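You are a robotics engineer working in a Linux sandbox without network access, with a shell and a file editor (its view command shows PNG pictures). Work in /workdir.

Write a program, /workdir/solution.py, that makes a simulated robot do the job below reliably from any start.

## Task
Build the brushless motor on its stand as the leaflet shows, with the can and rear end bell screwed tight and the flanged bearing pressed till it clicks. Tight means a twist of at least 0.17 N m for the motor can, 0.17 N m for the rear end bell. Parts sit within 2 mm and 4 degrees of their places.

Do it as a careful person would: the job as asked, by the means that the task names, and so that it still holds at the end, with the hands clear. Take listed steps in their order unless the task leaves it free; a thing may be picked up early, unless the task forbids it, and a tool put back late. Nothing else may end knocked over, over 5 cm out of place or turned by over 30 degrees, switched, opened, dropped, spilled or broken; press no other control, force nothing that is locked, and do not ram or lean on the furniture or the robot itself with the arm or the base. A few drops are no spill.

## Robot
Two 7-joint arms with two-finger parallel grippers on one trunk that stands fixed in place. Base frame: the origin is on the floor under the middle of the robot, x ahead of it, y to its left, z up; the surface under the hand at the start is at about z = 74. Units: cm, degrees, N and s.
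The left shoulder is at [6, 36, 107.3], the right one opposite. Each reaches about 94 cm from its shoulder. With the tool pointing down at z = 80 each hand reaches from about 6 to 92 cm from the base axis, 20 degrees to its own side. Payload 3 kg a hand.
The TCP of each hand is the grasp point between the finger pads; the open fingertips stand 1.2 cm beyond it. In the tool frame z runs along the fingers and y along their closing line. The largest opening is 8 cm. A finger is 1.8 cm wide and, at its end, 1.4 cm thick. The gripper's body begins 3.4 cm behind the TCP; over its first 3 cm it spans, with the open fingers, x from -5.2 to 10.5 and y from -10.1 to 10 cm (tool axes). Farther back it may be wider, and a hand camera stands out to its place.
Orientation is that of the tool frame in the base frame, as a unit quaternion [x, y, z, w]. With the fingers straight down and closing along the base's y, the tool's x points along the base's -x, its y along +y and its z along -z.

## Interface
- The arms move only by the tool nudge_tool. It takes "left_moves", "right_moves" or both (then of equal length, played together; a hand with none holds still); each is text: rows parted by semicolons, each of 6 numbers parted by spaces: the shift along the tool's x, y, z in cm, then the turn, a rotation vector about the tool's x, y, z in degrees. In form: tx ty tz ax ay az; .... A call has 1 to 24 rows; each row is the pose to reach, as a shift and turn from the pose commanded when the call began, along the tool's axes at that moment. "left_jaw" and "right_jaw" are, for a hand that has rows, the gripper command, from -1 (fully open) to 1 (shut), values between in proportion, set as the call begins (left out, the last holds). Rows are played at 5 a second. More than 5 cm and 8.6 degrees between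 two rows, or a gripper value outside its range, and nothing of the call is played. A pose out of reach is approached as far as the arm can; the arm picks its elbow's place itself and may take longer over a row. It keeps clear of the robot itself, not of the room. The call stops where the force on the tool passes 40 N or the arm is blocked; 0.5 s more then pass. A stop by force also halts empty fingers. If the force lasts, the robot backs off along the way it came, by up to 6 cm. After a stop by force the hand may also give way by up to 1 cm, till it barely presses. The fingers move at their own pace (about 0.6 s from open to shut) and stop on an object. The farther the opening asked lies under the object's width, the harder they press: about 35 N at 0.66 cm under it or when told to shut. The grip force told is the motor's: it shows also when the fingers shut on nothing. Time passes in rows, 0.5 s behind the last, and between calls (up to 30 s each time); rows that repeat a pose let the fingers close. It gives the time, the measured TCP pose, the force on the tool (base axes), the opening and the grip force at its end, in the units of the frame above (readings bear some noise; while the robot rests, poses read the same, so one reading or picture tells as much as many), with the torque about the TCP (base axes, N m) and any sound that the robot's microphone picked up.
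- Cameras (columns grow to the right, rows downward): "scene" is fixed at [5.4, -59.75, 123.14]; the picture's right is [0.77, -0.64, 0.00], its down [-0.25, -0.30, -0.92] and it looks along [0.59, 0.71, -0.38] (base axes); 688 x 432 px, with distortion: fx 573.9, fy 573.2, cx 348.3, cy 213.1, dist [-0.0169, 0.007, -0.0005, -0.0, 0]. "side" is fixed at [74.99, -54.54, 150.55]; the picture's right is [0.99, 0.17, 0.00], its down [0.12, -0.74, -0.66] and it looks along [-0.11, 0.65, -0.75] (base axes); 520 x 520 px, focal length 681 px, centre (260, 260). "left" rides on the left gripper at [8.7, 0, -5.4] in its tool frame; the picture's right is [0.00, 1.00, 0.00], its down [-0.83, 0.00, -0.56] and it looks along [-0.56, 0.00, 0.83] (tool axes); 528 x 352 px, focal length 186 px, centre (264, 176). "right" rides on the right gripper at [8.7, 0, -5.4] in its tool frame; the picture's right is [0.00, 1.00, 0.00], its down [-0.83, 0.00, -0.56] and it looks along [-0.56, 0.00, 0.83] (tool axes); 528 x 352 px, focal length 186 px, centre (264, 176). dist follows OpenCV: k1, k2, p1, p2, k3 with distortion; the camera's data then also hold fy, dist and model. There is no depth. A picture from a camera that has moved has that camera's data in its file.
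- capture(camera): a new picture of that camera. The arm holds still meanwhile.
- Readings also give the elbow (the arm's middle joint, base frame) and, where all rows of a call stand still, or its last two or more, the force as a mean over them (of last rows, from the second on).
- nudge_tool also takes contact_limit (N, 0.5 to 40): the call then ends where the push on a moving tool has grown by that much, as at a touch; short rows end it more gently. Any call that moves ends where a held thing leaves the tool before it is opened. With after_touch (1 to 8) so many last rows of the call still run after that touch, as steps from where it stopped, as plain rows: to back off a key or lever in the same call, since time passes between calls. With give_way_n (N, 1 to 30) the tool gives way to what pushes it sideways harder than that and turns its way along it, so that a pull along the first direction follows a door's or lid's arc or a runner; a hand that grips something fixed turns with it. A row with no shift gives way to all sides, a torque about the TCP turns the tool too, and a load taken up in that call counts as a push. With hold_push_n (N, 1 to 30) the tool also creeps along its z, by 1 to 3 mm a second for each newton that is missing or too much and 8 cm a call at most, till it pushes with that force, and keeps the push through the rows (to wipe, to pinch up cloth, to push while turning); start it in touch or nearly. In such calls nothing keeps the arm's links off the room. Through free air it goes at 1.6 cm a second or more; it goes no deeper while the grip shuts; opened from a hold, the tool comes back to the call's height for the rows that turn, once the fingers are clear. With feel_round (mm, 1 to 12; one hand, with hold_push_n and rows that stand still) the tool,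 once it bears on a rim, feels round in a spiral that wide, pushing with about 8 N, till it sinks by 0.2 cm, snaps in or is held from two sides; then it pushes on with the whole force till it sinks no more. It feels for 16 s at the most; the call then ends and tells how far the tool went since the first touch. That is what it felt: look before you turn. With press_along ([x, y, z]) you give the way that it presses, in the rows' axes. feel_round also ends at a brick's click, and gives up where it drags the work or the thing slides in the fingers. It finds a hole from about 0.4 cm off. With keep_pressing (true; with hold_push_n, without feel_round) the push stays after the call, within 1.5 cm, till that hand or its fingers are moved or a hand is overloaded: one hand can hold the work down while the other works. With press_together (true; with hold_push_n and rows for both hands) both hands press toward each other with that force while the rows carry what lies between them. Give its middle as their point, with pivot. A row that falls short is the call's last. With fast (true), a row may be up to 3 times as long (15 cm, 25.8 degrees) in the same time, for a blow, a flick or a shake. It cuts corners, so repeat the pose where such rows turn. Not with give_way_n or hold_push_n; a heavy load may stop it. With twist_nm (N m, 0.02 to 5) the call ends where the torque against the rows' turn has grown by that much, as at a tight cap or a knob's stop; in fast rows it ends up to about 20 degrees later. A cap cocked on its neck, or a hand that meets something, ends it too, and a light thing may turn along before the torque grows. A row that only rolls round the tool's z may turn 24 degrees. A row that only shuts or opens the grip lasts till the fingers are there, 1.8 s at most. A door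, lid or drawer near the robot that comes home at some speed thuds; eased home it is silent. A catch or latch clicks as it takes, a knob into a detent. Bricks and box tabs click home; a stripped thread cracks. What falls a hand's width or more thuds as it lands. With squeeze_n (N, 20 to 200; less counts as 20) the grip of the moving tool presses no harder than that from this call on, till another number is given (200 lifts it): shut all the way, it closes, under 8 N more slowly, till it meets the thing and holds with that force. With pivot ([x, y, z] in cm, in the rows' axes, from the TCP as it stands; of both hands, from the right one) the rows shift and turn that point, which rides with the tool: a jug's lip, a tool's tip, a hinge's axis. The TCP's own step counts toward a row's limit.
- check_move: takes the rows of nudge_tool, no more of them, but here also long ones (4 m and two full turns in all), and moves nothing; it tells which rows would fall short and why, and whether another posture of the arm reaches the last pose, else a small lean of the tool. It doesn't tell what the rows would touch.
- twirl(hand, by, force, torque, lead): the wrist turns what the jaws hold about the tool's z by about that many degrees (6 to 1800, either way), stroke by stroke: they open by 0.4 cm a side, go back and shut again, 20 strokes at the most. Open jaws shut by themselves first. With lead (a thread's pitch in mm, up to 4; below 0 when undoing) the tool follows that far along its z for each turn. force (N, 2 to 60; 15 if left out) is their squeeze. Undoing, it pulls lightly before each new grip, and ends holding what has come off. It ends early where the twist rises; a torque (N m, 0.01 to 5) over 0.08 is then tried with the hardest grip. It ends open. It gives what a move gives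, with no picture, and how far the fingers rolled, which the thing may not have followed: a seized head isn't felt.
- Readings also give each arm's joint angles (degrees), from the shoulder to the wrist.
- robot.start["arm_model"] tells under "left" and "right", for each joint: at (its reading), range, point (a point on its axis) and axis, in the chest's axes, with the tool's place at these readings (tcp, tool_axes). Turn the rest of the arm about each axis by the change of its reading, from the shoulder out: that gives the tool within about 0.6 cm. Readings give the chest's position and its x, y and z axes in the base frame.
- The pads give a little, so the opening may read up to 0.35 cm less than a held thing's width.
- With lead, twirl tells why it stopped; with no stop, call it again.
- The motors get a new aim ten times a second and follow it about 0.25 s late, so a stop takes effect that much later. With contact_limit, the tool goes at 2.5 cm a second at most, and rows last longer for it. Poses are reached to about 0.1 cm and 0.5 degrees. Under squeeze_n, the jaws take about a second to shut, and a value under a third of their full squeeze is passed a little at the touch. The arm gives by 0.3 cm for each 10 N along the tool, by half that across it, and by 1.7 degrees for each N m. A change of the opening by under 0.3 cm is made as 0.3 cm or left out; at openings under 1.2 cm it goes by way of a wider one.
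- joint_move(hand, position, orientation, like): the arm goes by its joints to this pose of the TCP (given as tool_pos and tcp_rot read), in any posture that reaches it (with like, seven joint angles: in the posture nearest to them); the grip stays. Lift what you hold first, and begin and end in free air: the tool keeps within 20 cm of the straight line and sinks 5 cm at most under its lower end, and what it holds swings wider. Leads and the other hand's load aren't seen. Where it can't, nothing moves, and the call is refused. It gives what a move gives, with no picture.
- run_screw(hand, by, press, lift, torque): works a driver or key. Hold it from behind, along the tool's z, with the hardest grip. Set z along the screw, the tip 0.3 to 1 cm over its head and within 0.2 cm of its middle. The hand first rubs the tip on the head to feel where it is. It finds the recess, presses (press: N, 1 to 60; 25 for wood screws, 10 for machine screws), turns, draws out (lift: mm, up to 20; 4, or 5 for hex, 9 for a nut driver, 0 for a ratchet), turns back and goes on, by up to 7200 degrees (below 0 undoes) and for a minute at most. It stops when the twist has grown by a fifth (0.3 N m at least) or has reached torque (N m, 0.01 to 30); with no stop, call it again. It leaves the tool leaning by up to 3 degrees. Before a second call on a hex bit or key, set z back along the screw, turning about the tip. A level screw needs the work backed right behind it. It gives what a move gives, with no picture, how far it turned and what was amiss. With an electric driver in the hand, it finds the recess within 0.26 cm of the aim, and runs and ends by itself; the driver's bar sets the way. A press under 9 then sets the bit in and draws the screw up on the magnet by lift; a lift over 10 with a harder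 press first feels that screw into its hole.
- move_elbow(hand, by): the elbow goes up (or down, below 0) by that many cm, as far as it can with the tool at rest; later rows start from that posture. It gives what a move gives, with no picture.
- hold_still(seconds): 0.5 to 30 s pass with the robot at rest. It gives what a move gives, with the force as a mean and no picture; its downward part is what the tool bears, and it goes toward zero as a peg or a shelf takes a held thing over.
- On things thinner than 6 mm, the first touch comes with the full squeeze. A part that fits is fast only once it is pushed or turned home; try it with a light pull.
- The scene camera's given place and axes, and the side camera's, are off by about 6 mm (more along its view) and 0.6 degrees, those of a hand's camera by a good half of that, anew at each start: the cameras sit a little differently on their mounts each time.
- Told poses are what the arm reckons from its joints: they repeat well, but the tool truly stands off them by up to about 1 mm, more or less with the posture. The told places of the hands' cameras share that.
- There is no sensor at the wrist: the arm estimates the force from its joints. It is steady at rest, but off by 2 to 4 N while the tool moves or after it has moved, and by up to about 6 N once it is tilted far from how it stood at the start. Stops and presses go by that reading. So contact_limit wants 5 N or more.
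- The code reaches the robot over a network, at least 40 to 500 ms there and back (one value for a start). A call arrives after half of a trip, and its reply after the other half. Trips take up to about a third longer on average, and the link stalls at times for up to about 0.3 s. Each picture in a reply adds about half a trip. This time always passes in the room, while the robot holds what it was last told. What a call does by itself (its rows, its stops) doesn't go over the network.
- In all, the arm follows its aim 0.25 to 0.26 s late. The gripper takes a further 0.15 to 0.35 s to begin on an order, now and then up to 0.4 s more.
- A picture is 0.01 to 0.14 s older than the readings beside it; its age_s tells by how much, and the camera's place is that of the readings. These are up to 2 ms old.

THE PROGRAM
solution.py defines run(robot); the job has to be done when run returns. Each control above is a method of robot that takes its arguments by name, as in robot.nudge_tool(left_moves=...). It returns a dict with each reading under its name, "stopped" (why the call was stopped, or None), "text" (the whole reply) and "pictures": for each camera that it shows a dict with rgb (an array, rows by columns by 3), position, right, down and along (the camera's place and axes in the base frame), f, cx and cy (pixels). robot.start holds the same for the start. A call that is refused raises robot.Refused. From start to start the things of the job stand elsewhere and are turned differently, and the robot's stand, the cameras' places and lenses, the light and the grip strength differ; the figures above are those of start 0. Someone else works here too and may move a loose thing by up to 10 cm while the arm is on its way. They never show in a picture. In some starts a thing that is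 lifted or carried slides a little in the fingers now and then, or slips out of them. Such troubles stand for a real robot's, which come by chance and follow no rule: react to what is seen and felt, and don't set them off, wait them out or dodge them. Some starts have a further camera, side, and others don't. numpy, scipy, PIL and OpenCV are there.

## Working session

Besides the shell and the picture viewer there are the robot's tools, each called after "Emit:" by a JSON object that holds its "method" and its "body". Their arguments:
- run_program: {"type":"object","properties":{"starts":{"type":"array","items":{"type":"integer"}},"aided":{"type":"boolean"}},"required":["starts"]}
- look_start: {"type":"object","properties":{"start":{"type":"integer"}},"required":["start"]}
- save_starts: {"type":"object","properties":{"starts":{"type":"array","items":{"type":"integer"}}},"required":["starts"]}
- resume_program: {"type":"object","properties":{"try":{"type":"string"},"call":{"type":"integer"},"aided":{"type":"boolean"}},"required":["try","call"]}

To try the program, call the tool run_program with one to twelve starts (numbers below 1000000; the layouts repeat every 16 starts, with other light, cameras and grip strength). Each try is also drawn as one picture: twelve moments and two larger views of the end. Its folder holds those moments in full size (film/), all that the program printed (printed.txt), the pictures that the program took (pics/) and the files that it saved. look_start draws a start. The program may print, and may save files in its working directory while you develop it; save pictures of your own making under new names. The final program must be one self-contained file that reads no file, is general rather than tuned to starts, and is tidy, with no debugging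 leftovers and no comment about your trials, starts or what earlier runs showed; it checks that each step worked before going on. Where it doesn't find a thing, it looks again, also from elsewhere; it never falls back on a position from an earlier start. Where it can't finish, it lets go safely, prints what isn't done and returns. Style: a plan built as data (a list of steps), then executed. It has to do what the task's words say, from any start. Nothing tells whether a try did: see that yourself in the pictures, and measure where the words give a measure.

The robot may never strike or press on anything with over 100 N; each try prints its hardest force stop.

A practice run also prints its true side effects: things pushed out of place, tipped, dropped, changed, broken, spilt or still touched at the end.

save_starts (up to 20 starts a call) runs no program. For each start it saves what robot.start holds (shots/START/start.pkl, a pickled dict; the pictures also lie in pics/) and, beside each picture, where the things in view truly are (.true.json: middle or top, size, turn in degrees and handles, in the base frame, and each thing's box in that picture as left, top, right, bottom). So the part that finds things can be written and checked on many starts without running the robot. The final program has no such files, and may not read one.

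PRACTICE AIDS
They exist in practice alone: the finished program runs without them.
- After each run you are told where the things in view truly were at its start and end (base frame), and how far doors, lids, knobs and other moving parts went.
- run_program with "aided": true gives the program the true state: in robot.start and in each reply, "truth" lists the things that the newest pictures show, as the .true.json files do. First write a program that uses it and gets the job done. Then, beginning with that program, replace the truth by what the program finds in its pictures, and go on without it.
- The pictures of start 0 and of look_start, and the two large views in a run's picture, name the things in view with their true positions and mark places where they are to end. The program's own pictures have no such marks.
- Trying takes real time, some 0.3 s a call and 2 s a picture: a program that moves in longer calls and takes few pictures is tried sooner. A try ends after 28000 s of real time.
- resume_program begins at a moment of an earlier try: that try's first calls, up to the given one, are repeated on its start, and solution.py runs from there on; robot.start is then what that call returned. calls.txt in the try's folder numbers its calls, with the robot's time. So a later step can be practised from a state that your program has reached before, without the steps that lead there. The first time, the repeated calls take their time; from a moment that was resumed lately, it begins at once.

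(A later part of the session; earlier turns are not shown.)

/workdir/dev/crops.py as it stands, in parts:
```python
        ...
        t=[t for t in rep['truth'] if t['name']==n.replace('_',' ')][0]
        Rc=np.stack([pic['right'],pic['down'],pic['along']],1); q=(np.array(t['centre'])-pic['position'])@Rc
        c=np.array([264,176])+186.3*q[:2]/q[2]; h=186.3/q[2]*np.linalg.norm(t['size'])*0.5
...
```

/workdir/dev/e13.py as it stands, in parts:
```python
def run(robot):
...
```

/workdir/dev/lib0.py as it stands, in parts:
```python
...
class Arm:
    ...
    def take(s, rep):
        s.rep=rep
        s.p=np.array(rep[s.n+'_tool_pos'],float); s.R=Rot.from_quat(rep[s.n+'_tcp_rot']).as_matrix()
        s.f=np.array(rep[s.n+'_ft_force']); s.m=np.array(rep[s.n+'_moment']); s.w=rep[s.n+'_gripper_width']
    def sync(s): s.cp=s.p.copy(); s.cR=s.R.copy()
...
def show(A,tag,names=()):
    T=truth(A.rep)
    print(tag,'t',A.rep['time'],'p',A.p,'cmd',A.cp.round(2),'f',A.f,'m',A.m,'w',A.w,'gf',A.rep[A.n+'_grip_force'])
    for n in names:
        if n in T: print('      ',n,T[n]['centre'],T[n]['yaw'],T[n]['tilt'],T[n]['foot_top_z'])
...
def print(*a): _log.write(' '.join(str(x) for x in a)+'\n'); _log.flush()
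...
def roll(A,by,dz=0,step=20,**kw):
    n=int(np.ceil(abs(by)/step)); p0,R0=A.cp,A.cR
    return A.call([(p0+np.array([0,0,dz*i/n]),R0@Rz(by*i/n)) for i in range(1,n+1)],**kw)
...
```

View /workdir/v/a.png

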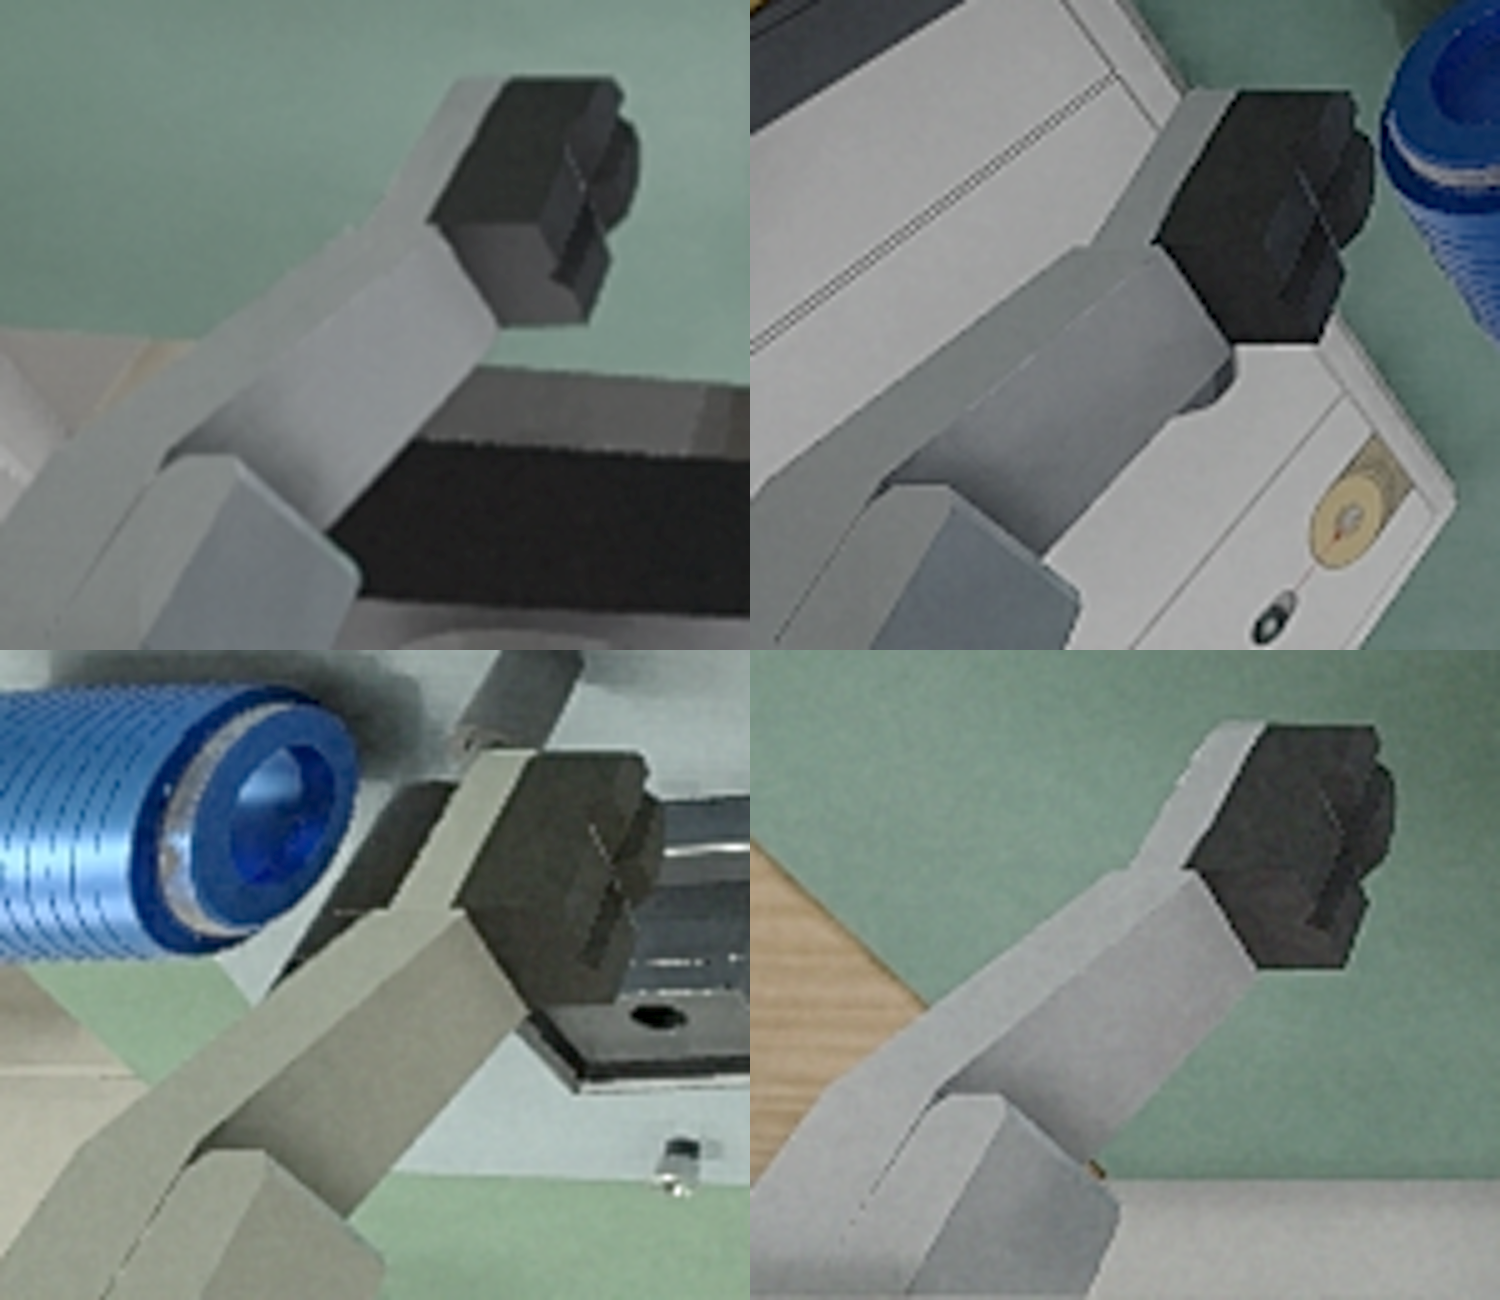

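```bash
cd /workdir/dev && cat > src/10_geometry.py <<'E'
"""Build the brushless motor on its stand.

The hand cameras find every part by fitting simple solid models to the
pictures.  The job itself is the list of steps in PLAN, which run() works
through, checking each step before it goes on.  Units: cm, degrees, N.
"""
import itertools
from dataclasses import dataclass, field

import cv2
import numpy as np
from scipy.spatial.transform import Rotation

# ---------------------------------------------------------------- poses

FAR = 1e3
X, Y, UP = np.eye(3)


def unit(vectors):
    return vectors / (np.linalg.norm(vectors, axis=-1, keepdims=True) + 1e-12)


def turn(vector):
    """Rotation matrix of a rotation vector in degrees."""
    return Rotation.from_rotvec(np.array(vector, float), degrees=True).as_matrix()


def turn_of(matrix):
    return Rotation.from_matrix(matrix).as_rotvec(degrees=True)


def swing(start, end):
    """Rotation vector of the shortest turn from one direction to another."""
    axis = np.cross(start, end)
    return unit(axis) * np.degrees(np.arctan2(np.linalg.norm(axis), np.dot(start, end)))


def angle_between(first, second):
    return np.degrees(np.arccos(np.clip(np.dot(unit(first), unit(second)), -1, 1)))


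def heading(vector):
    return np.degrees(np.arctan2(vector[1], vector[0]))


def wrapped(angle, period=360):
    return (angle + period / 2) % period - period / 2


def frame(position=(0, 0, 0), rotation=np.eye(3)):
    pose = np.eye(4)
    pose[:3, :3], pose[:3, 3] = rotation, position
    return pose


def inverse(pose):
    return frame(-pose[:3, :3].T @ pose[:3, 3], pose[:3, :3].T)


def shifted(pose, shift):
    return frame(pose[:3, 3] + shift, pose[:3, :3])


def placed(poses, points):
    """Points of a frame (or of each of a stack of frames) in the frame above it."""
    return points @ np.swapaxes(poses[..., :3, :3], -1, -2) + poses[..., None, :3, 3]


def twisted(pose, twist):
    """A pose shifted (cm) and turned (degrees) along its own axes."""
    return pose @ frame(twist[:3], turn(twist[3:]))


def twist_between(start, end):
    step = inverse(start) @ end
    return np.concatenate([step[:3, 3], turn_of(step[:3, :3])])


def grid(*axes):
    return np.array(list(itertools.product(*axes)), float)


# ---------------------------------------------------------------- shapes

@dataclass
class Solid:
    """An upright prism.  A section is (radius, half length, half width):
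    what a circle and a rectangle have in common.  The inner one is hollow."""
    material: str
    low: float
    high: float
    outer: tuple
    inner: tuple = (0, 0, 0)
    middle: tuple = (0, 0)


def disc(radius):
    return (radius, FAR, FAR)


def ring(material, low, high, radius, bore=0):
    return Solid(material, low, high, disc(radius), disc(bore))


def box(material, xs, ys, zs):
    return Solid(material, *zs, (FAR, np.ptp(xs) / 2, np.ptp(ys) / 2), middle=(np.mean(xs), np.mean(ys)))


def outline(section, spacing):
    """Points round a section, its corners among them."""
    radius, length, width = section
    corner = np.arctan2(width, length)
    count = max(24, 4 * int(2 * min(radius, max(length, width)) / spacing))
    angles = np.linspace(0, 2 * np.pi, count, endpoint=False) + 0.01
    angles = np.sort(np.r_[angles, corner, np.pi - corner, np.pi + corner, 2 * np.pi - corner])
    rays = np.c_[np.cos(angles), np.sin(angles)]
    return rays * np.minimum(radius, (np.array([length, width]) / np.abs(rays)).min(1))[:, None]


def section_gap(sections, flat):
    """Signed distance of points [N, S, 2] from S sections."""
    over = np.abs(flat) - sections[:, 1:]
    to_box = np.linalg.norm(np.maximum(over, 0), axis=-1) + np.minimum(over.max(-1), 0)
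    return np.maximum(np.linalg.norm(flat, axis=-1) - sections[:, 0], to_box)


def section_span(sections, origins, rays):
    """Where N rays enter and leave S sections; they miss where they enter last."""
    square = (rays[:, :2] ** 2).sum(1)[:, None]
    along = rays[:, :2] @ origins.T
    root = np.sqrt(np.maximum(along ** 2 - square * ((origins ** 2).sum(1) - sections[:, 0] ** 2), 0))
    enter, leave = (-along - root) / square, (-along + root) / square
    for axis in (0, 1):
        middle = -origins[:, axis] / rays[:, axis, None]
        half = sections[:, 1 + axis] / np.abs(rays[:, axis, None])
        enter, leave = np.maximum(enter, middle - half), np.minimum(leave, middle + half)
    return enter, leave


class Shape:
    """A rigid thing made of solids, sampled for drawing, fitting and clearance."""

    def __init__(self, *solids, spacing=0.3):
        self.solids, self.spacing = solids, spacing
        self.low, self.high, self.outer, self.inner, self.middle = (
            np.array([getattr(solid, key) for solid in solids], float)
            for key in ("low", "high", "outer", "inner", "middle"))
        self.materials = np.array([MATERIALS.index(solid.material) for solid in solids])
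        self.rims = [(outline(section, spacing) + solid.middle, solid)
                     for solid in solids for section in (solid.outer, solid.inner) if min(section) > 0]
        self.skin, self.normals, self.paint = self._sample_skin()
        self.bottom, self.top = self.low.min(), self.high.max()
        self.radius = max(np.linalg.norm(rim, axis=1).max() for rim, _ in self.rims)
        self.extent = np.hypot(self.radius, max(-self.bottom, self.top))

    def _sample_skin(self):
        """Evenly spread surface points that face outward, with normals and materials."""
        points, normals, paint = [], [], []
        for solid, material in zip(self.solids, self.materials):
            rim = outline(solid.outer, self.spacing)
            edge = np.roll(rim, -1, 0) - np.roll(rim, 1, 0)
            outward = unit(np.c_[edge[:, 1], -edge[:, 0], np.zeros(len(rim))])
            layers = max(1, round((solid.high - solid.low) / self.spacing))
            heights = solid.low + (solid.high - solid.low) * (np.arange(layers) + 0.5) / layers
            faces = [(rim, height, outward) for height in heights]
            cap = grid(*(np.linspace(-half, half, 2 + int(2 * half / self.spacing)) for half in 0.97 * rim.max(0)))
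            inside = section_gap(np.array([solid.outer, solid.inner]), cap[:, None])
            cap = cap[(inside[:, 0] < 0) & (inside[:, 1] > 0)]
            faces += [(cap, solid.low, -UP), (cap, solid.high, UP)]
            for flat, height, normal in faces:
                points.append(np.c_[flat + solid.middle, np.full(len(flat), height)])
                normals.append(np.broadcast_to(normal, points[-1].shape))
                paint.append(np.full(len(flat), material))
        points, normals, paint = (np.concatenate(rows) for rows in (points, normals, paint))
        bare = self.gap(points + 0.04 * normals, hollow=True) > 0
        return points[bare], normals[bare], paint[bare]

    def gap(self, points, hollow=False):
        """Signed distance of points from the shape."""
        flat = points[:, None, :2] - self.middle
        side = section_gap(self.outer, flat)
        if hollow:
            side = np.maximum(side, np.where(self.inner[:, 0] > 0, -section_gap(self.inner, flat), -FAR))
        end = np.maximum(self.low - points[:, 2:], points[:, 2:] - self.high)
        return (np.hypot(np.maximum(side, 0), np.maximum(end, 0)) + np.minimum(np.maximum(side, end), 0)).min(1)

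    def cast(self, origin, rays):
        """Depth and material of what rays from one point hit first (FAR for a miss)."""
        rays = np.where(np.abs(rays) < 1e-9, 1e-9, rays)
        ends = (np.array([self.low, self.high])[:, None] - origin[2]) / rays[:, 2:]
        enter, leave = section_span(self.outer, origin[:2] - self.middle, rays)
        enter, leave = np.maximum(enter, ends.min(0)), np.minimum(leave, ends.max(0))
        bore_in, bore_out = section_span(self.inner, origin[:2] - self.middle, rays)
        depth = np.where((bore_in < enter) & (enter < bore_out), bore_out, enter)
        depth = np.where((depth < leave) & (depth > 0), depth, FAR)
        return depth.min(1), self.materials[depth.argmin(1)]

    def edges(self, eye):
        """Points and directions of the rims, and of the sides as they stand out from the eye."""
        points, directions = [], []
        for rim, solid in self.rims:
            before, after = unit(rim - np.roll(rim, 1, 0)), unit(np.roll(rim, -1, 0) - rim)
            smooth = (before * after).sum(1) > 0.9
            for height in (solid.low, solid.high):
                points.append(np.c_[rim, np.full(len(rim), height)][smooth])
                directions.append(np.c_[before + after, np.zeros(len(rim))][smooth])
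            sight, ahead = rim - eye[:2], solid.middle - eye[:2]
            bearing = np.arctan2(sight @ (-ahead[1], ahead[0]), sight @ ahead)
            heights = np.arange(solid.low + self.spacing / 2, solid.high - self.spacing / 4, self.spacing)
            for corner in rim[[bearing.argmin(), bearing.argmax()]]:
                points.append(np.c_[np.tile(corner, (len(heights), 1)), heights])
                directions.append(np.tile(UP, (len(heights), 1)))
        return np.concatenate(points), np.concatenate(directions)

E
cat > src/20_things.py <<'E'

# ---------------------------------------------------------------- the things

COLOURS = {
    "other": 0, "table": 0, "board": 0, "paper": 0, "steel": 0, "dark": 0, "black": 0,
    "red": 0, "gold": 0, "blue": 0, "copper": 0, "orange": 0, "green": 0, "teal": 0,
}
MATERIALS = list(COLOURS)

SHAPES = {
    "stand": Shape(
        Solid("dark", -1.9, -0.9, (5.65, 4.5, 3.8)),
        Solid("dark", -0.9, 1.3, (FAR, 2.9, 2.5), disc(0.62)),
        Solid("dark", 1.3, 1.9, (FAR, 2.9, 2.5), (FAR, 2.6, 2.2)),
        ring("black", -0.9, 1.29, 0.62, 0.6)),
    "front bell": Shape(
        Solid("red", -0.8, 0.1, (2.5, FAR, 2.1), disc(0.5)),
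        ring("steel", 0.1, 0.72, 2.1, 2.08),
        ring("red", 0.1, 0.4, 2.08, 0.5),
        ring("red", 0.4, 0.8, 2.08, 1.15), spacing=0.2),
    "large bearing": Shape(
        ring("steel", -0.35, 0.35, 1.1, 0.95),
        ring("orange", -0.35, 0.35, 0.95, 0.6),
        ring("steel", -0.35, 0.35, 0.6, 0.43), spacing=0.12),
    "rotor": Shape(
        ring("steel", -5, 5, 0.4),
        ring("dark", -1.7, 2.9, 1.15),
        ring("gold", 2.9, 4.1, 0.75), spacing=0.2),
    "stator": Shape(
        ring("dark", -1.8, 1.8, 2.0, 1.25),
        ring("copper", 1.8, 2.28, 1.93, 1.3), ring("copper", 2.28, 2.4, 1.78, 1.45),
        ring("copper", -2.28, -1.8, 1.93, 1.3), ring("copper", -2.4, -2.28, 1.78, 1.45), spacing=0.25),
    "can": Shape(
        ring("blue", -3.15, 2.55, 2.5, 2.1),
        ring("steel", 2.6, 3.05, 2.1, 2.08),
        ring("blue", 2.55, 3.15, 2.08, 1.3)),
    "sensor board": Shape(
        ring("green", -0.25, -0.09, 2.0, 0.8),
        ring("black", -0.09, 0.25, 1.15, 0.8), spacing=0.2),
    "rear bell": Shape(
        ring("gold", -0.9, 0.2, 2.5, 2.1),
        ring("gold", 0.2, 0.6, 2.5, 0.45),
        ring("gold", 0.6, 0.9, 2.5, 0.85), spacing=0.25),
    "flanged bearing": Shape(
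        ring("steel", -0.35, 0.35, 0.8, 0.72), ring("steel", 0.2, 0.35, 0.95, 0.8),
        ring("teal", -0.35, 0.35, 0.72, 0.52),
        ring("steel", -0.35, 0.35, 0.52, 0.41), spacing=0.1),
    "board": Shape(Solid("board", -0.8, 0, (24.9, 14, 21)), spacing=1.0),
}
E
cat > env.py <<'E'
import glob,pickle
def src(upto=99):
    return ''.join(open(f).read() for f in sorted(glob.glob('/workdir/dev/src/*.py')) if int(f.split('/')[-1][:2])<=upto)
def build(upto=99):
    open('/tmp/sol_%d.py'%upto,'w').write(src(upto))
    import importlib.util,sys
    spec=importlib.util.spec_from_file_location('sol','/tmp/sol_%d.py'%upto); m=importlib.util.module_from_spec(spec); sys.modules['sol']=m; spec.loader.exec_module(m); return m
NAMES={'motor stand':'stand','front end bell':'front bell','large bearing':'large bearing','rotor':'rotor','stator':'stator','motor can':'can','sensor board':'sensor board','rear end bell':'rear bell','flanged bearing':'flanged bearing','blue parts board':'board'}
def load(s):
    return pickle.load(open(glob.glob('/workdir/runs/01[56]_start%d/data.pkl'%s)[0],'rb'))
E
cat > t1.py <<'E'
from env import *
S=build(20); globals().update(vars(S))
for n,s in SHAPES.items(): print(n,len(s.skin),len(s.edges(np.array([9,1,9.]))[0]))
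# colour statistics from truth
from collections import defaultdict
stat=defaultdict(list)
for st in range(16):
    d=load(st)
    for hand in ('left','right'):
        acc=defaultdict(list)
        for v in d['views']:
            if v['hand']!=hand or v['tag']=='cal': continue
            pic=v['pic']; C=frame(pic['position'],np.stack([pic['right'],pic['down'],pic['along']],1))
            uv=grid(range(0,528,2),range(0,226,2)); rays=np.c_[(uv-[263.5,175.5])/186.3,np.ones(len(uv))]@C[:3,:3].T
            D=np.full(len(uv),FAR); M=np.zeros(len(uv),int)
            g=C[:3,3]+rays*((74-C[2,3])/rays[:,2])[:,None]
            T={t['name']:t for t in v['truth']}
            for t in v['truth']:
                if t['name'] not in NAMES: continue
                n=NAMES[t['name']]; c=np.array(t['centre']); R=turn(UP*t['yaw'])
                if n=='board':
                    c[2]=74.8; R=turn(UP*(t['yaw']+90))
                    q=(g-c)@R; M[(abs(q[:,0])<14)&(abs(q[:,1])<27)&(abs(q[:,1])>23)&(M==0)]=1
                if t['tilt']>3:
                    if n=='can': sh=Shape(ring('blue',-1.9,1.9,1.9))
                    else: sh=Shape(ring('other',-3,3,3))
                else: sh=SHAPES[n]
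                I=inverse(frame(c,R)); dd,m=sh.cast(placed(I,C[None,:3,3])[0],rays@I[:3,:3].T)
                M=np.where(dd<D,m,M); D=np.minimum(D,dd)
            if 'motor leaflet' in T:
                t=T['motor leaflet']; R=turn(UP*(t['yaw']+90)); e=np.array(t['centre'])*[1,1,0]+R@[-9.65,0,74]
                I=inverse(frame(e,R@turn(Y*30))); dd,m=Shape(box('paper',(0,.1),(-20,20),(1,29)),spacing=5).cast(placed(I,C[None,:3,3])[0],rays@I[:3,:3].T); M=np.where(dd<D,m,M)
            M=M.reshape(264,113)
            px=pic['rgb'][uv[:,1].astype(int),uv[:,0].astype(int)].reshape(264,113,3)
            for m in range(1,len(MATERIALS)):
                k=(M==m).astype(np.uint8)
                if MATERIALS[m] not in('orange','teal','steel','black','copper'): k=cv2.erode(k,np.ones((3,3)))
                acc[MATERIALS[m]].append(px[k>0])
            acc['finger'].append(pic['rgb'][318:326,104:112].reshape(-1,3)); acc['finger'].append(pic['rgb'][318:326,416:424].reshape(-1,3))
        for m,a in acc.items(): stat[m].append(np.concatenate(a).astype(float))
pickle.dump(dict(stat),open('/tmp/stat.pkl','wb'))
for i in range(32): print(i//2,*[(m,np.median(stat[m][i],0).astype(int).tolist()) for m in ('finger','board','table','paper','dark')])
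E
python t1.py
```

```text
stand 2756 910
front bell 1952 1132
large bearing 968 720
rotor 2132 374
stator 1600 1160
can 1848 760
sensor board 756 416
rear bell 1252 776
flanged bearing 988 1000
board 2608 334
0 ('finger', [96, 101, 101]) ('board', [112, 126, 139]) ('table', [66, 90, 78]) ('paper', [161, 161, 156]) ('dark', [43, 48, 54])
0 ('finger', [123, 120, 118]) ('board', [121, 129, 139]) ('table', [68, 86, 73]) ('paper', [147, 138, 132]) ('dark', [78, 78, 83])
1 ('finger', [102, 113, 117]) ('board', [122, 144, 166]) ('table', [84, 115, 107]) ('paper', [175, 182, 184]) ('dark', [42, 49, 58])
1 ('finger', [71, 74, 77]) ('board', [90, 103, 117]) ('table', [56, 77, 70]) ('paper', [119, 119, 119]) ('dark', [32, 37, 45])
2 ('finger', [125, 128, 122]) ('board', [126, 138, 147]) ('table', [80, 104, 89]) ('paper', [180, 175, 165]) ('dark', [54, 59, 64])
2 ('finger', [142, 141, 138]) ('board', [159, 172, 183]) ('table', [98, 125, 105]) ('paper', [184, 156, 125]) ('dark', [75, 77, 82])
3 ('finger', [76, 81, 80]) ('board', [112, 129, 142]) ('table', [69, 95, 82]) ('paper', [145, 147, 143]) ('dark', [39, 46, 54])
3 ('finger', [109, 112, 108]) ('board', [113, 125, 132]) ('table', [69, 91, 75]) ('paper', [172, 169, 157]) ('dark', [52, 55, 57])
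4 ('finger', [116, 123, 123]) ('board', [134, 153, 170]) ('table', [84, 110, 99]) ('paper', [187, 187, 182]) ('dark', [48, 56, 62])
4 ('finger', [129, 135, 135]) ('board', [139, 159, 180]) ('table', [76, 103, 92]) ('paper', [183, 186, 183]) ('dark', [75, 82, 93])
5 ('finger', [85, 91, 97]) ('board', [122, 139, 163]) ('table', [78, 105, 100]) ('paper', [172, 173, 181]) ('dark', [49, 55, 68])
5 ('finger', [93, 99, 104]) ('board', [108, 126, 147]) ('table', [60, 84, 78]) ('paper', [123, 113, 118]) ('dark', [40, 46, 55])
6 ('finger', [91, 96, 83]) ('board', [108, 122, 119]) ('table', [72, 97, 74]) ('paper', [156, 157, 135]) ('dark', [47, 52, 49])
6 ('finger', [120, 124, 121]) ('board', [115, 130, 139]) ('table', [78, 104, 89]) ('paper', [155, 156, 148]) ('dark', [49, 54, 58])
7 ('finger', [88, 93, 93]) ('board', [96, 109, 122]) ('table', [64, 86, 77]) ('paper', [154, 154, 152]) ('dark', [37, 41, 47])
7 ('finger', [116, 114, 111]) ('board', [118, 127, 137]) ('table', [81, 102, 87]) ('paper', [149, 115, 79]) ('dark', [38, 39, 41])
8 ('finger', [106, 109, 102]) ('board', [121, 132, 139]) ('table', [85, 107, 90]) ('paper', [171, 165, 153]) ('dark', [57, 59, 61])
8 ('finger', [112, 110, 102]) ('board', [129, 136, 141]) ('table', [81, 99, 80]) ('paper', [163, 136, 127]) ('dark', [67, 66, 67])
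9 ('finger', [114, 118, 116]) ('board', [122, 139, 153]) ('table', [81, 108, 95]) ('paper', [188, 187, 182]) ('dark', [52, 56, 62])
9 ('finger', [118, 120, 119]) ('board', [121, 134, 145]) ('table', [82, 106, 92]) ('paper', [142, 135, 129]) ('dark', [77, 81, 87])
10 ('finger', [115, 121, 122]) ('board', [124, 141, 158]) ('table', [72, 95, 85]) ('paper', [175, 176, 174]) ('dark', [48, 54, 64])
10 ('finger', [98, 102, 106]) ('board', [116, 131, 151]) ('table', [69, 92, 85]) ('paper', [126, 120, 122]) ('dark', [38, 42, 48])
11 ('finger', [133, 138, 139]) ('board', [116, 132, 148]) ('table', [79, 102, 92]) ('paper', [159, 158, 156]) ('dark', [52, 57, 63])
11 ('finger', [116, 117, 116]) ('board', [122, 134, 147]) ('table', [80, 102, 89]) ('paper', [164, 149, 144]) ('dark', [50, 53, 58])
12 ('finger', [92, 96, 96]) ('board', [108, 123, 135]) ('table', [75, 100, 88]) ('paper', [158, 158, 153]) ('dark', [41, 45, 50])
12 ('finger', [81, 83, 79]) ('board', [102, 113, 122]) ('table', [66, 87, 73]) ('paper', [134, 131, 125]) ('dark', [37, 39, 42])
13 ('finger', [117, 113, 109]) ('board', [119, 124, 132]) ('table', [77, 95, 79]) ('paper', [173, 161, 150]) ('dark', [49, 48, 50])
13 ('finger', [90, 89, 84]) ('board', [125, 135, 142]) ('table', [71, 90, 74]) ('paper', [145, 114, 103]) ('dark', [44, 46, 50])
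14 ('finger', [108, 117, 116]) ('board', [122, 143, 158]) ('table', [85, 115, 102]) ('paper', [170, 175, 169]) ('dark', [66, 73, 80])
14 ('finger', [92, 98, 96]) ('board', [113, 130, 144]) ('table', [77, 105, 92]) ('paper', [145, 148, 143]) ('dark', [38, 45, 49])
15 ('finger', [106, 111, 108]) ('board', [126, 143, 155]) ('table', [71, 96, 82]) ('paper', [163, 163, 156]) ('dark', [51, 58, 63])
15 ('finger', [103, 110, 107]) ('board', [105, 121, 132]) ('table', [59, 83, 70]) ('paper', [142, 141, 135]) ('dark', [42, 48, 55])
```

```bash
cd /workdir/dev && cat > t2.py <<'E'
import pickle,numpy as np,cv2
stat=pickle.load(open('/tmp/stat.pkl','rb'))
REF=np.array([115,128,142.])
W=900; img=np.full((W,2*W,3),255,np.uint8)
for m in stat:
    if m=='other': continue
    P=np.concatenate([(stat[m][i]*REF/np.median(stat['board'][i],0))[np.random.randint(0,max(1,len(stat[m][i])),150)] for i in range(32) if len(stat[m][i])])
    c=(P+6)/(P+6).sum(1,keepdims=True); l=np.log(P.mean(1)+6)
    print(m.ljust(7),np.median(P,0).round(),'r',np.percentile(c[:,0],[10,50,90]).round(3),'g',np.percentile(c[:,1],[10,50,90]).round(3),'b',np.percentile(c[:,2],[10,50,90]).round(3),'lum',np.exp(np.percentile(l,[3,10,50,90,97])).round())
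    col=np.clip(np.median(P,0)*1.5,0,230)[::-1].tolist()
    for p,ll in zip(c[::3],l[::3]):
        cv2.circle(img,(int(W/2+(p[0]-p[2])*700),int(W*.55-(p[1]-1/3)*1700)),1,col,-1)
        if m in('board','table','paper','dark','black','steel','finger'): cv2.circle(img,(int(W*1.5+(p[0]-p[2]+2*(p[1]-1/3))*1800),int(W-(ll-2.3)*270)),1,{'board':(255,100,0),'table':(0,160,0),'paper':(0,200,200),'dark':(80,80,80),'black':(0,0,0),'steel':(0,0,255),'finger':(255,0,255)}[m],-1)
cv2.imwrite('../v/a.png',img)
E
python t2.py
```

```text
table   [74. 97. 86.] r [0.286 0.292 0.298] g [0.367 0.375 0.382] b [0.328 0.334 0.338] lum [ 68.  76.  92. 114. 122.]
board   [115. 128. 142.] r [0.296 0.3   0.303] g [0.33  0.333 0.335] b [0.364 0.367 0.371] lum [ 84. 101. 135. 156. 164.]
paper   [156. 153. 149.] r [0.322 0.339 0.379] g [0.331 0.334 0.348] b [0.275 0.327 0.344] lum [ 45.  56. 158. 183. 192.]
steel   [100.  93.  92.] r [0.295 0.322 0.469] g [0.294 0.332 0.35 ] b [0.234 0.341 0.37 ] lum [ 35.  50. 100. 149. 199.]
dark    [46. 50. 57.] r [0.286 0.309 0.319] g [0.322 0.329 0.335] b [0.351 0.362 0.386] lum [ 21.  29.  57.  98. 138.]
black   [25. 41. 31.] r [0.209 0.302 0.324] g [0.325 0.342 0.501] b [0.291 0.343 0.368] lum [  8.  12.  39.  90. 114.]
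red     [125.  22.  31.] r [0.545 0.671 0.733] g [0.11  0.142 0.209] b [0.157 0.187 0.246] lum [ 29.  43.  66.  99. 146.]
gold    [130. 105.  36.] r [0.401 0.464 0.494] g [0.358 0.381 0.394] b [0.114 0.158 0.237] lum [ 53.  65.  96. 168. 202.]
blue    [ 25.  68. 131.] r [0.109 0.129 0.177] g [0.284 0.303 0.312] b [0.517 0.568 0.606] lum [ 31.  56.  81. 119. 161.]
copper  [101.  59.  40.] r [0.307 0.496 0.592] g [0.266 0.295 0.331] b [0.139 0.21  0.359] lum [  9.  26.  74. 123. 155.]
orange  [121.  95.  86.] r [0.303 0.387 0.501] g [0.307 0.319 0.333] b [0.189 0.296 0.364] lum [ 58.  77. 107. 138. 151.]
green   [25. 62. 38.] r [0.178 0.217 0.295] g [0.347 0.487 0.541] b [0.276 0.297 0.359] lum [ 20.  31.  49.  84. 114.]
teal    [ 99. 112. 113.] r [0.286 0.308 0.322] g [0.332 0.341 0.365] b [0.339 0.347 0.365] lum [ 43.  67. 114. 152. 169.]
finger  [105. 108. 107.] r [0.322 0.327 0.333] g [0.332 0.336 0.34 ] b [0.33  0.337 0.342] lum [ 75.  86. 112. 155. 183.]
```

View /workdir/v/a.png

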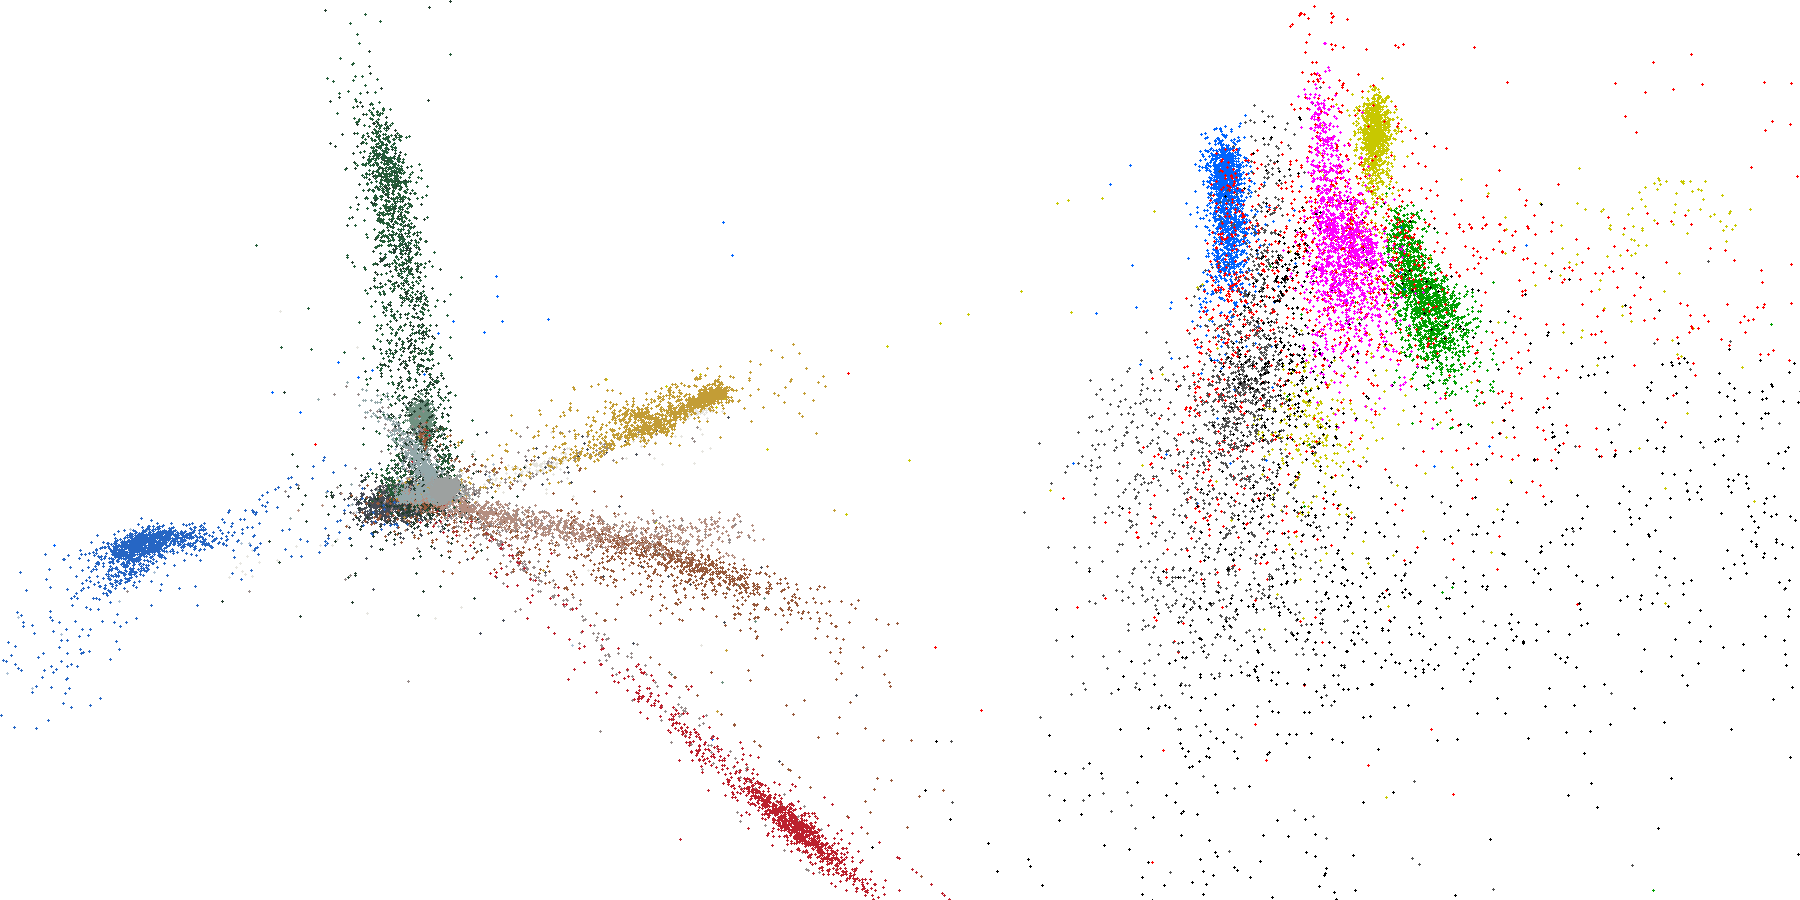

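```bash
cd /workdir/dev && python - <<'E'
s=open('src/20_things.py').read()
a=s.index('COLOURS = {'); b=s.index('SHAPES = {')
s=s[:a]+'''# Material: hue and its latitude (degrees), range of saturation, range of brightness,
# and tone (whether it stands out as lighter or darker), all after white balance.
COLOURS = {
    "other": (150, 180, 0.05, 1, 0, 300, 0.6),
    "table": (120, 22, 0.05, 0.14, 45, 160, 0.3),
    "board": (180, 20, 0.045, 0.11, 85, 220, 1),
    "paper": (0, 180, -1, 0.04, 100, 300, 1),
    "steel": (0, 180, -1, 0.05, 65, 300, 0.8),
    "dark": (185, 45, 0.015, 0.16, 0, 80, -1),
    "black": (0, 180, -1, 0.12, 0, 45, -2),
    "red": (-34, 11, 0.25, 1, 15, 220, 0),
    "gold": (16, 12, 0.12, 1, 30, 260, 0),
    "blue": (187, 14, 0.22, 1, 20, 220, 0),
    "copper": (-13, 11, 0.15, 1, 25, 220, 0),
    "orange": (-9, 14, 0.06, 1, 45, 220, 0),
    "green": (107, 16, 0.16, 1, 15, 130, 0),
    "teal": (140, 22, 0.035, 1, 45, 220, 0),
}
MATERIALS = list(COLOURS)

'''+s[b:]
s+='''
LEAFLET_LEAN = 30


def finger_shapes(opening):
    """The pads of a hand, and what else of it stands in its camera's view."""
    pads, rest = [], [box("other", (-2.2, 2.1), (-10.2, 10.2), (-6, -3.5))]
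    for side in (-1, 1):
        def across(inner, outer):
            return side * (opening / 2 + inner), side * (opening / 2 + outer)
        pads.append(box("black", (-0.87, 0.87), across(0.0, 0.95), (-0.7, 1.15)))
        rest += [box("steel", (-0.87, 0.86), across(0.95, 1.4), (-0.7, 1.14)),
                 box("steel", (-0.86, 0.86), across(0.95, 2.0), (-1.7, -0.7)),
                 box("other", (-1.05, 1.05), across(1.15, 2.6), (-2.6, -1.2)),
                 box("other", (-1.1, 1.1), across(0.7, 2.9), (-3.5, -2.6))]
    return Shape(*pads, spacing=0.15), Shape(*rest, spacing=3)


@dataclass
class Body:
    """A thing in the room."""
    name: str
    shape: Shape
    pose: np.ndarray

    @property
    def centre(self):
        return self.pose[:3, 3]

    @property
    def axis(self):
        return self.pose[:3, 2]

    def gap(self, points):
        return self.shape.gap(placed(inverse(self.pose), points))

    def skin(self):
        return placed(self.pose, self.shape.skin)

'''
open('src/20_things.py','w').write(s)
E
cat > src/30_vision.py <<'E'

# ---------------------------------------------------------------- pictures

CHROMA = np.array([[1, 0, -1], np.array([-1, 2, -1]) / np.sqrt(3)])


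def ramp(values, start, width):
    return np.clip(0.5 + (values - start) / width, 0, 1)


def contrast_table():
    """For each pair of materials, the colour direction in which the first exceeds the second."""
    hue, latitude, low, _, _, _, tone = np.array(list(COLOURS.values())).T
    strength = np.where(low > 0.1, 1, np.where(latitude < 180, 0.35, 0))
    strength[[MATERIALS.index(name) for name in ("orange", "teal", "dark")]] = 1, 1, 0
    tint = np.c_[np.cos(np.radians(hue)), np.sin(np.radians(hue))] @ CHROMA * strength[:, None] / np.sqrt(2)
    tints, tones = tint[:, None] - tint, tone[:, None] - tone
    plain = 1 - np.maximum(strength[:, None], strength)
    return tints + (np.where(np.abs(tones) > 0.5, np.sign(tones), 0) * plain * 0.25)[..., None]


CONTRAST = contrast_table()


class Camera:
    """A hand camera: where it is told to sit, and what has been learned about it."""

    def __init__(self, mount):
        self.mount = mount
        self.error = np.zeros(6)
        self.gain = np.ones(3, np.float32)


def camera_pose(picture):
    axes = np.stack([picture["right"], picture["down"], picture["along"]], 1)
    return frame(picture["position"], Rotation.from_matrix(axes).as_matrix())


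class View:
    """One picture of a hand camera."""

    def __init__(self, picture, camera, opening):
        self.camera, self.rgb = camera, picture["rgb"]
        self.told = camera_pose(picture)
        self.tool = self.told @ inverse(camera.mount)
        self.focal, self.middle = picture["f"], np.array([picture["cx"], picture["cy"]]) - 0.5
        self.size = np.array(self.rgb.shape[1::-1])
        self.pads, self.fingers = (Body("hand", shape, self.tool) for shape in finger_shapes(opening))
        self.develop()

    def develop(self):
        """Take in the camera's newest white balance and place."""
        self.pose = twisted(self.told, self.camera.error)
        self.eye = self.pose[:3, 3]

    def project(self, points):
        local = (points - self.eye) @ self.pose[:3, :3]
        depth = local[..., 2]
        return self.middle + self.focal * local[..., :2] / np.maximum(depth, 0.1)[..., None], depth

    def rays(self, pixels):
        return np.c_[(pixels - self.middle) / self.focal, np.ones(len(pixels))] @ self.pose[:3, :3].T

    def ground(self, pixels, height):
        rays = self.rays(pixels)
        return self.eye + rays * ((height - self.eye[2]) / np.minimum(rays[:, 2], -1e-3))[:, None]

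    def within(self, pixels, margin=0):
        return ((pixels >= margin) & (pixels <= self.size - 1 - margin)).all(-1)

    def cast(self, pixels, bodies):
        """Depth, material and number of the body that each pixel would show."""
        rays = self.rays(pixels)
        depth, material, owner = np.full(len(rays), FAR), np.zeros(len(rays), int), np.full(len(rays), -1)
        for number, body in enumerate(bodies):
            miss = np.linalg.norm(np.cross(unit(rays), body.centre - self.eye), axis=1)
            near = np.flatnonzero(miss < body.shape.extent)
            if len(near):
                axes = body.pose[:3, :3]
                hit, paint = body.shape.cast((self.eye - body.centre) @ axes, rays[near] @ axes)
                front = hit < depth[near]
                depth[near[front]], material[near[front]], owner[near[front]] = hit[front], paint[front], number
        return depth, material, owner

    def likeness(self):
        """How well each pixel matches each material, from 0 to 1: [material, row, column]."""
        colour = cv2.GaussianBlur(self.rgb * self.camera.gain, (0, 0), 0.7) + 6
        light = colour.mean(2)
        chroma = colour @ CHROMA.T.astype(np.float32) / (3 * light[..., None])
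        saturation, hue = cv2.cartToPolar(chroma[..., 0], chroma[..., 1], angleInDegrees=True)
        return np.stack([
            ramp(-np.abs(wrapped(hue - centre)), -latitude - 20 * (latitude == 180), latitude / 2 if latitude < 180 else 1)
            * ramp(saturation, low, abs(low) / 2) * ramp(-saturation, -high, high / 2)
            * ramp(light, dim, dim / 3 + 1) * ramp(-light, -bright, bright / 3)
            for centre, latitude, low, high, dim, bright, _ in COLOURS.values()]).astype(np.float16)

    def edge_offsets(self, body, others, reach):
        """Look for the body's edges within `reach` pixels of where its pose puts them.

        Gives the edge points, how their pixels move with them, how far off the
        picture has them, how much edge each stands for, and how clear it is there.
        """
        points, directions = body.shape.edges((self.eye - body.centre) @ body.pose[:3, :3])
        points, directions = placed(body.pose, points), unit(directions) @ body.pose[:3, :3].T
        pixels, depth = self.project(points)
        tangent = (self.project(points + 0.01 * directions)[0] - pixels) / 0.01
        normal = unit(tangent)[:, ::-1] * (1, -1)
        keep = np.flatnonzero(self.within(pixels, reach + 3) & (depth > 2))
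        scene = [body] + [other for other in (self.pads, self.fingers, *others) if other is not body]
        back, front = (self.cast(pixels[keep] + side * normal[keep], scene) for side in (-0.2, 0.2))
        colour = CONTRAST[back[1], front[1]]
        nearest = np.minimum(back[0], front[0])
        own = np.where(back[0] < front[0], back[2], front[2]) == 0
        shows = own & (np.abs(nearest - depth[keep]) < 0.45) & colour.any(1)
        if body is not self.pads:
            for side in (-1.5, 1.5):
                hand = self.cast(pixels[keep] + side * normal[keep], [self.pads, self.fingers])[0]
                shows &= hand > depth[keep] + 3
        keep, colour = keep[shows], colour[shows]
        if not len(keep):
            return np.zeros((0, 3)), np.zeros((0, 3)), *np.zeros((3, 0))
        points, pixels, depth, normal = points[keep], pixels[keep], depth[keep], normal[keep]

        steps = np.arange(-round(2 * reach) - 4, round(2 * reach) + 5) / 2
        probes = (pixels[:, None] + steps[:, None] * normal[:, None]).astype(np.float32)
        profile = cv2.remap(self.rgb.astype(np.float32), probes, None, cv2.INTER_LINEAR) * self.camera.gain
        level = profile.mean((1, 2)) + 20
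        profile = np.einsum("nsc,nc->ns", profile, colour) / level[:, None]
        drop = sum(weight * (profile[:, 3 - k:len(steps) - 3 - k] - profile[:, 3 + k:len(steps) - 3 + k])
                   for k, weight in ((1, 0.4), (2, 0.4), (3, 0.2)))
        steps = steps[3:-3]
        best = 1 + (drop * np.exp(-0.4 * (steps / reach) ** 2))[:, 1:-1].argmax(1)
        before, peak, after = (drop[np.arange(len(drop)), best + k] for k in (-1, 0, 1))
        offset = steps[best] + np.clip(0.25 * (before - after) / np.minimum(before - 2 * peak + after, -1e-6), -0.5, 0.5)

        slope = np.c_[self.focal * normal, -((pixels - self.middle) * normal).sum(1)] / depth[:, None]
        length = np.minimum(np.linalg.norm(tangent[keep], axis=1) * body.shape.spacing, 2) / 2
        return points, slope @ self.pose[:3, :3].T, offset, length, np.clip(peak / 0.15, 0, 1) ** 2


def fit(views, free, others=(), axes=np.eye(3), reaches=(4, 3, 2, 1.5, 1.5), cameras=()):
    """Move bodies till their edges lie on those in the pictures.

    `free` pairs each body with how sure its present pose is (cm and degrees along
    `axes`).  The mounts of `cameras` are fitted along with them.
    """
    bodies = [body for body, _ in free]
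    blocks = bodies + list(cameras)
    doubt = np.concatenate([spread for _, spread in free] + [MOUNT_DOUBT] * len(cameras))
    moved = np.concatenate([np.zeros(6 * len(bodies))] + [camera.error for camera in cameras])
    for reach in reaches:
        rows, offsets, weights = [], [], []
        for view in views:
            for body in bodies + [view.pads] * (view.camera in cameras):
                points, slope, offset, length, clear = view.edge_offsets(body, [*bodies, *others], reach)
                row = np.zeros((len(points), len(blocks), 6))
                for number, block in enumerate(blocks):
                    if block is body or block is view.camera:
                        sign, pivot, along = (1, body.centre, axes) if block is body else (-1, view.eye, view.pose[:3, :3])
                        row[:, number] = sign * np.c_[slope @ along, np.radians(np.cross(points - pivot, slope)) @ along]
                rows.append(row.reshape(len(points), len(doubt)))
                offsets.append(offset)
                weights.append(length * clear)
        rows, offsets, weights = (np.concatenate(column) for column in (rows, offsets, weights))
        step = np.zeros(len(doubt))
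        for _ in range(4):
            weighted = rows.T * (weights / (1 + ((offsets - rows @ step) / (0.3 * reach)) ** 2))
            step = np.linalg.solve(weighted @ rows + np.diag(doubt ** -2.0), weighted @ offsets - moved / doubt ** 2)
        moved += step
        for body, twist in zip(bodies, step.reshape(-1, 6)):
            body.pose = frame(body.centre + axes @ twist[:3], turn(axes @ twist[3:]) @ body.pose[:3, :3])
        for camera, error in zip(cameras, moved.reshape(-1, 6)[len(bodies):]):
            camera.error = error.copy()
        for view in views:
            view.develop()


def agreement(views, body, others=()):
    """The share of the body's edges that the pictures bear out, and how much edge they show."""
    found = total = 0
    for view in views:
        _, _, offset, length, clear = view.edge_offsets(body, others, 2)
        found += (length * np.sqrt(clear) * (np.abs(offset) < 1)).sum()
        total += length.sum()
    return found / (total + 1e-9), total


MOUNT_DOUBT = np.array([0.3, 0.3, 0.3, 0.5, 0.5, 0.5])

E
cat > vt.py <<'E'
from env import *
S=build(39); globals().update(vars(S))
def mkviews(d,tags=None):
    cams={}; V=[]
    for v in d['views']:
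        h=v['hand']; r=v['read']
        if h not in cams:
            T=frame(r[h+'_tool_pos'],Rotation.from_quat(r[h+'_tcp_rot']).as_matrix())
            cams[h]=Camera(inverse(T)@camera_pose(v['pic']))
        if tags and v['tag'] not in tags: continue
        w=View(v['pic'],cams[h],r[h+'_gripper_width']); w.tag=v['tag']; w.hand=h; w.truth={NAMES.get(t['name'],t['name']):t for t in v['truth']}; V.append(w)
    return cams,V
def truebodies(V):
    T={}
    for v in V: T.update(v.truth)
    B={}
    for n,t in T.items():
        if n not in SHAPES: continue
        c=np.array(t['centre']); R=turn(UP*t['yaw'])
        if n=='board': c[2]=74.8; R=turn(UP*(t['yaw']+90))
        B[n]=Body(n,SHAPES[n],frame(c,R)); B[n].tilt=t['tilt']
    return B
def draw(view,bodies,others=(),centre=None,half=60,px=480,reach=2):
    c=view.project(bodies[0].centre if centre is None else centre)[0]; s=px/2/half
    M=np.array([[s,0,px/2-s*c[0]],[0,s,px/2-s*c[1]]])
    im=cv2.warpAffine((255*(view.rgb/255.)**.7).astype(np.uint8),M,(px,px),flags=cv2.INTER_CUBIC)
    for b in bodies:
        P,sl,off,ln,cl=view.edge_offsets(b,list(bodies)+list(others),reach)
        for p,o,k in zip(view.project(P)[0],off,cl):
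            q=(p-c)*s+px/2
            if abs(q).max()<5000: cv2.circle(im,(int(q[0]*16),int(q[1]*16)),18,(0,255,0) if k>.25 and abs(o)<.5 else (255,255,0) if k>.25 else (255,0,255),-1,cv2.LINE_AA,4)
    return im
def sheet(ims,cols,f='/workdir/v/a.png'):
    ims=list(ims)
    while len(ims)%cols: ims.append(np.zeros_like(ims[0]))
    cv2.imwrite(f,np.vstack([np.hstack(ims[i:i+cols]) for i in range(0,len(ims),cols)])[:,:,::-1])
E
cat > t3.py <<'E'
from vt import *
import time,sys
np.set_printoptions(precision=3,suppress=True,linewidth=200)
d=load(int(sys.argv[1])); cams,V=mkviews(d); B=truebodies(V)
B={n:b for n,b in B.items() if b.tilt<2}
t=time.time()
keep=[v.pads for v in V]
import sol
old=View.edge_offsets
def eo(self,body,others,reach):
    r=old(self,body,others,reach)
    return (*r[:4],r[4]*0) if body is self.pads else r
View.edge_offsets=eo
fit(V,[(b,[.1,.1,.02,.3,.3,2]) for b in B.values()],cameras=list(cams.values()),reaches=(8,6,4,3,2,1.5,1.5))
View.edge_offsets=old
print(time.time()-t)
for h,c in cams.items(): print(h,c.error)
for n,b in B.items(): print(n,b.centre,b.axis,np.round(agreement(V,b,list(B.values())),2))
ims=[]
for n,b in B.items():
    if n=='board': continue
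    vs=[v for v in V if v.within(v.project(b.centre)[0],30) and v.project(b.centre)[0][1]<230]
    v=min(vs,key=lambda v:np.linalg.norm(v.eye-b.centre))
    ims.append(draw(v,[b],list(B.values()),half=186*b.shape.extent*1.15/v.project(b.centre)[1]))
v=V[5]; ims.append(draw(v,[v.pads],centre=placed(v.tool,np.array([[0,4.5,0]]))[0],half=45))
sheet(ims,3)
E
python t3.py 1
```

```text
6.382593631744385
left [-0.362  0.172  0.171  0.291 -0.108  0.089]
right [ 0.229 -0.233  0.643  0.042 -0.052 -0.029]
stand [57.978  0.568 76.727] [ 0.    -0.001  1.   ] [   0.66 2934.26]
front bell [48.855 14.132 75.648] [-0.005  0.017  1.   ] [   0.72 3444.9 ]
large bearing [54.806 10.632 75.745] [ 0.001 -0.001  1.   ] [   0.6  2622.94]
rotor [45.491  2.988 79.744] [-0.003  0.001  1.   ] [   0.4  1583.86]
stator [ 38.98  -12.589  77.251] [-0.001 -0.005  1.   ] [   0.66 2044.24]
sensor board [ 55.486 -23.169  75.911] [ 0.005 -0.004  1.   ] [   0.66 2713.33]
rear bell [ 38.746 -21.148  75.639] [-0.004  0.004  1.   ] [   0.77 1233.73]
flanged bearing [ 46.003 -23.345  75.658] [-0.003 -0.     1.   ] [   0.36 2329.33]
board [47.635 -6.373 74.796] [ 0. -0.  1.] [   0.08 1815.06]
```

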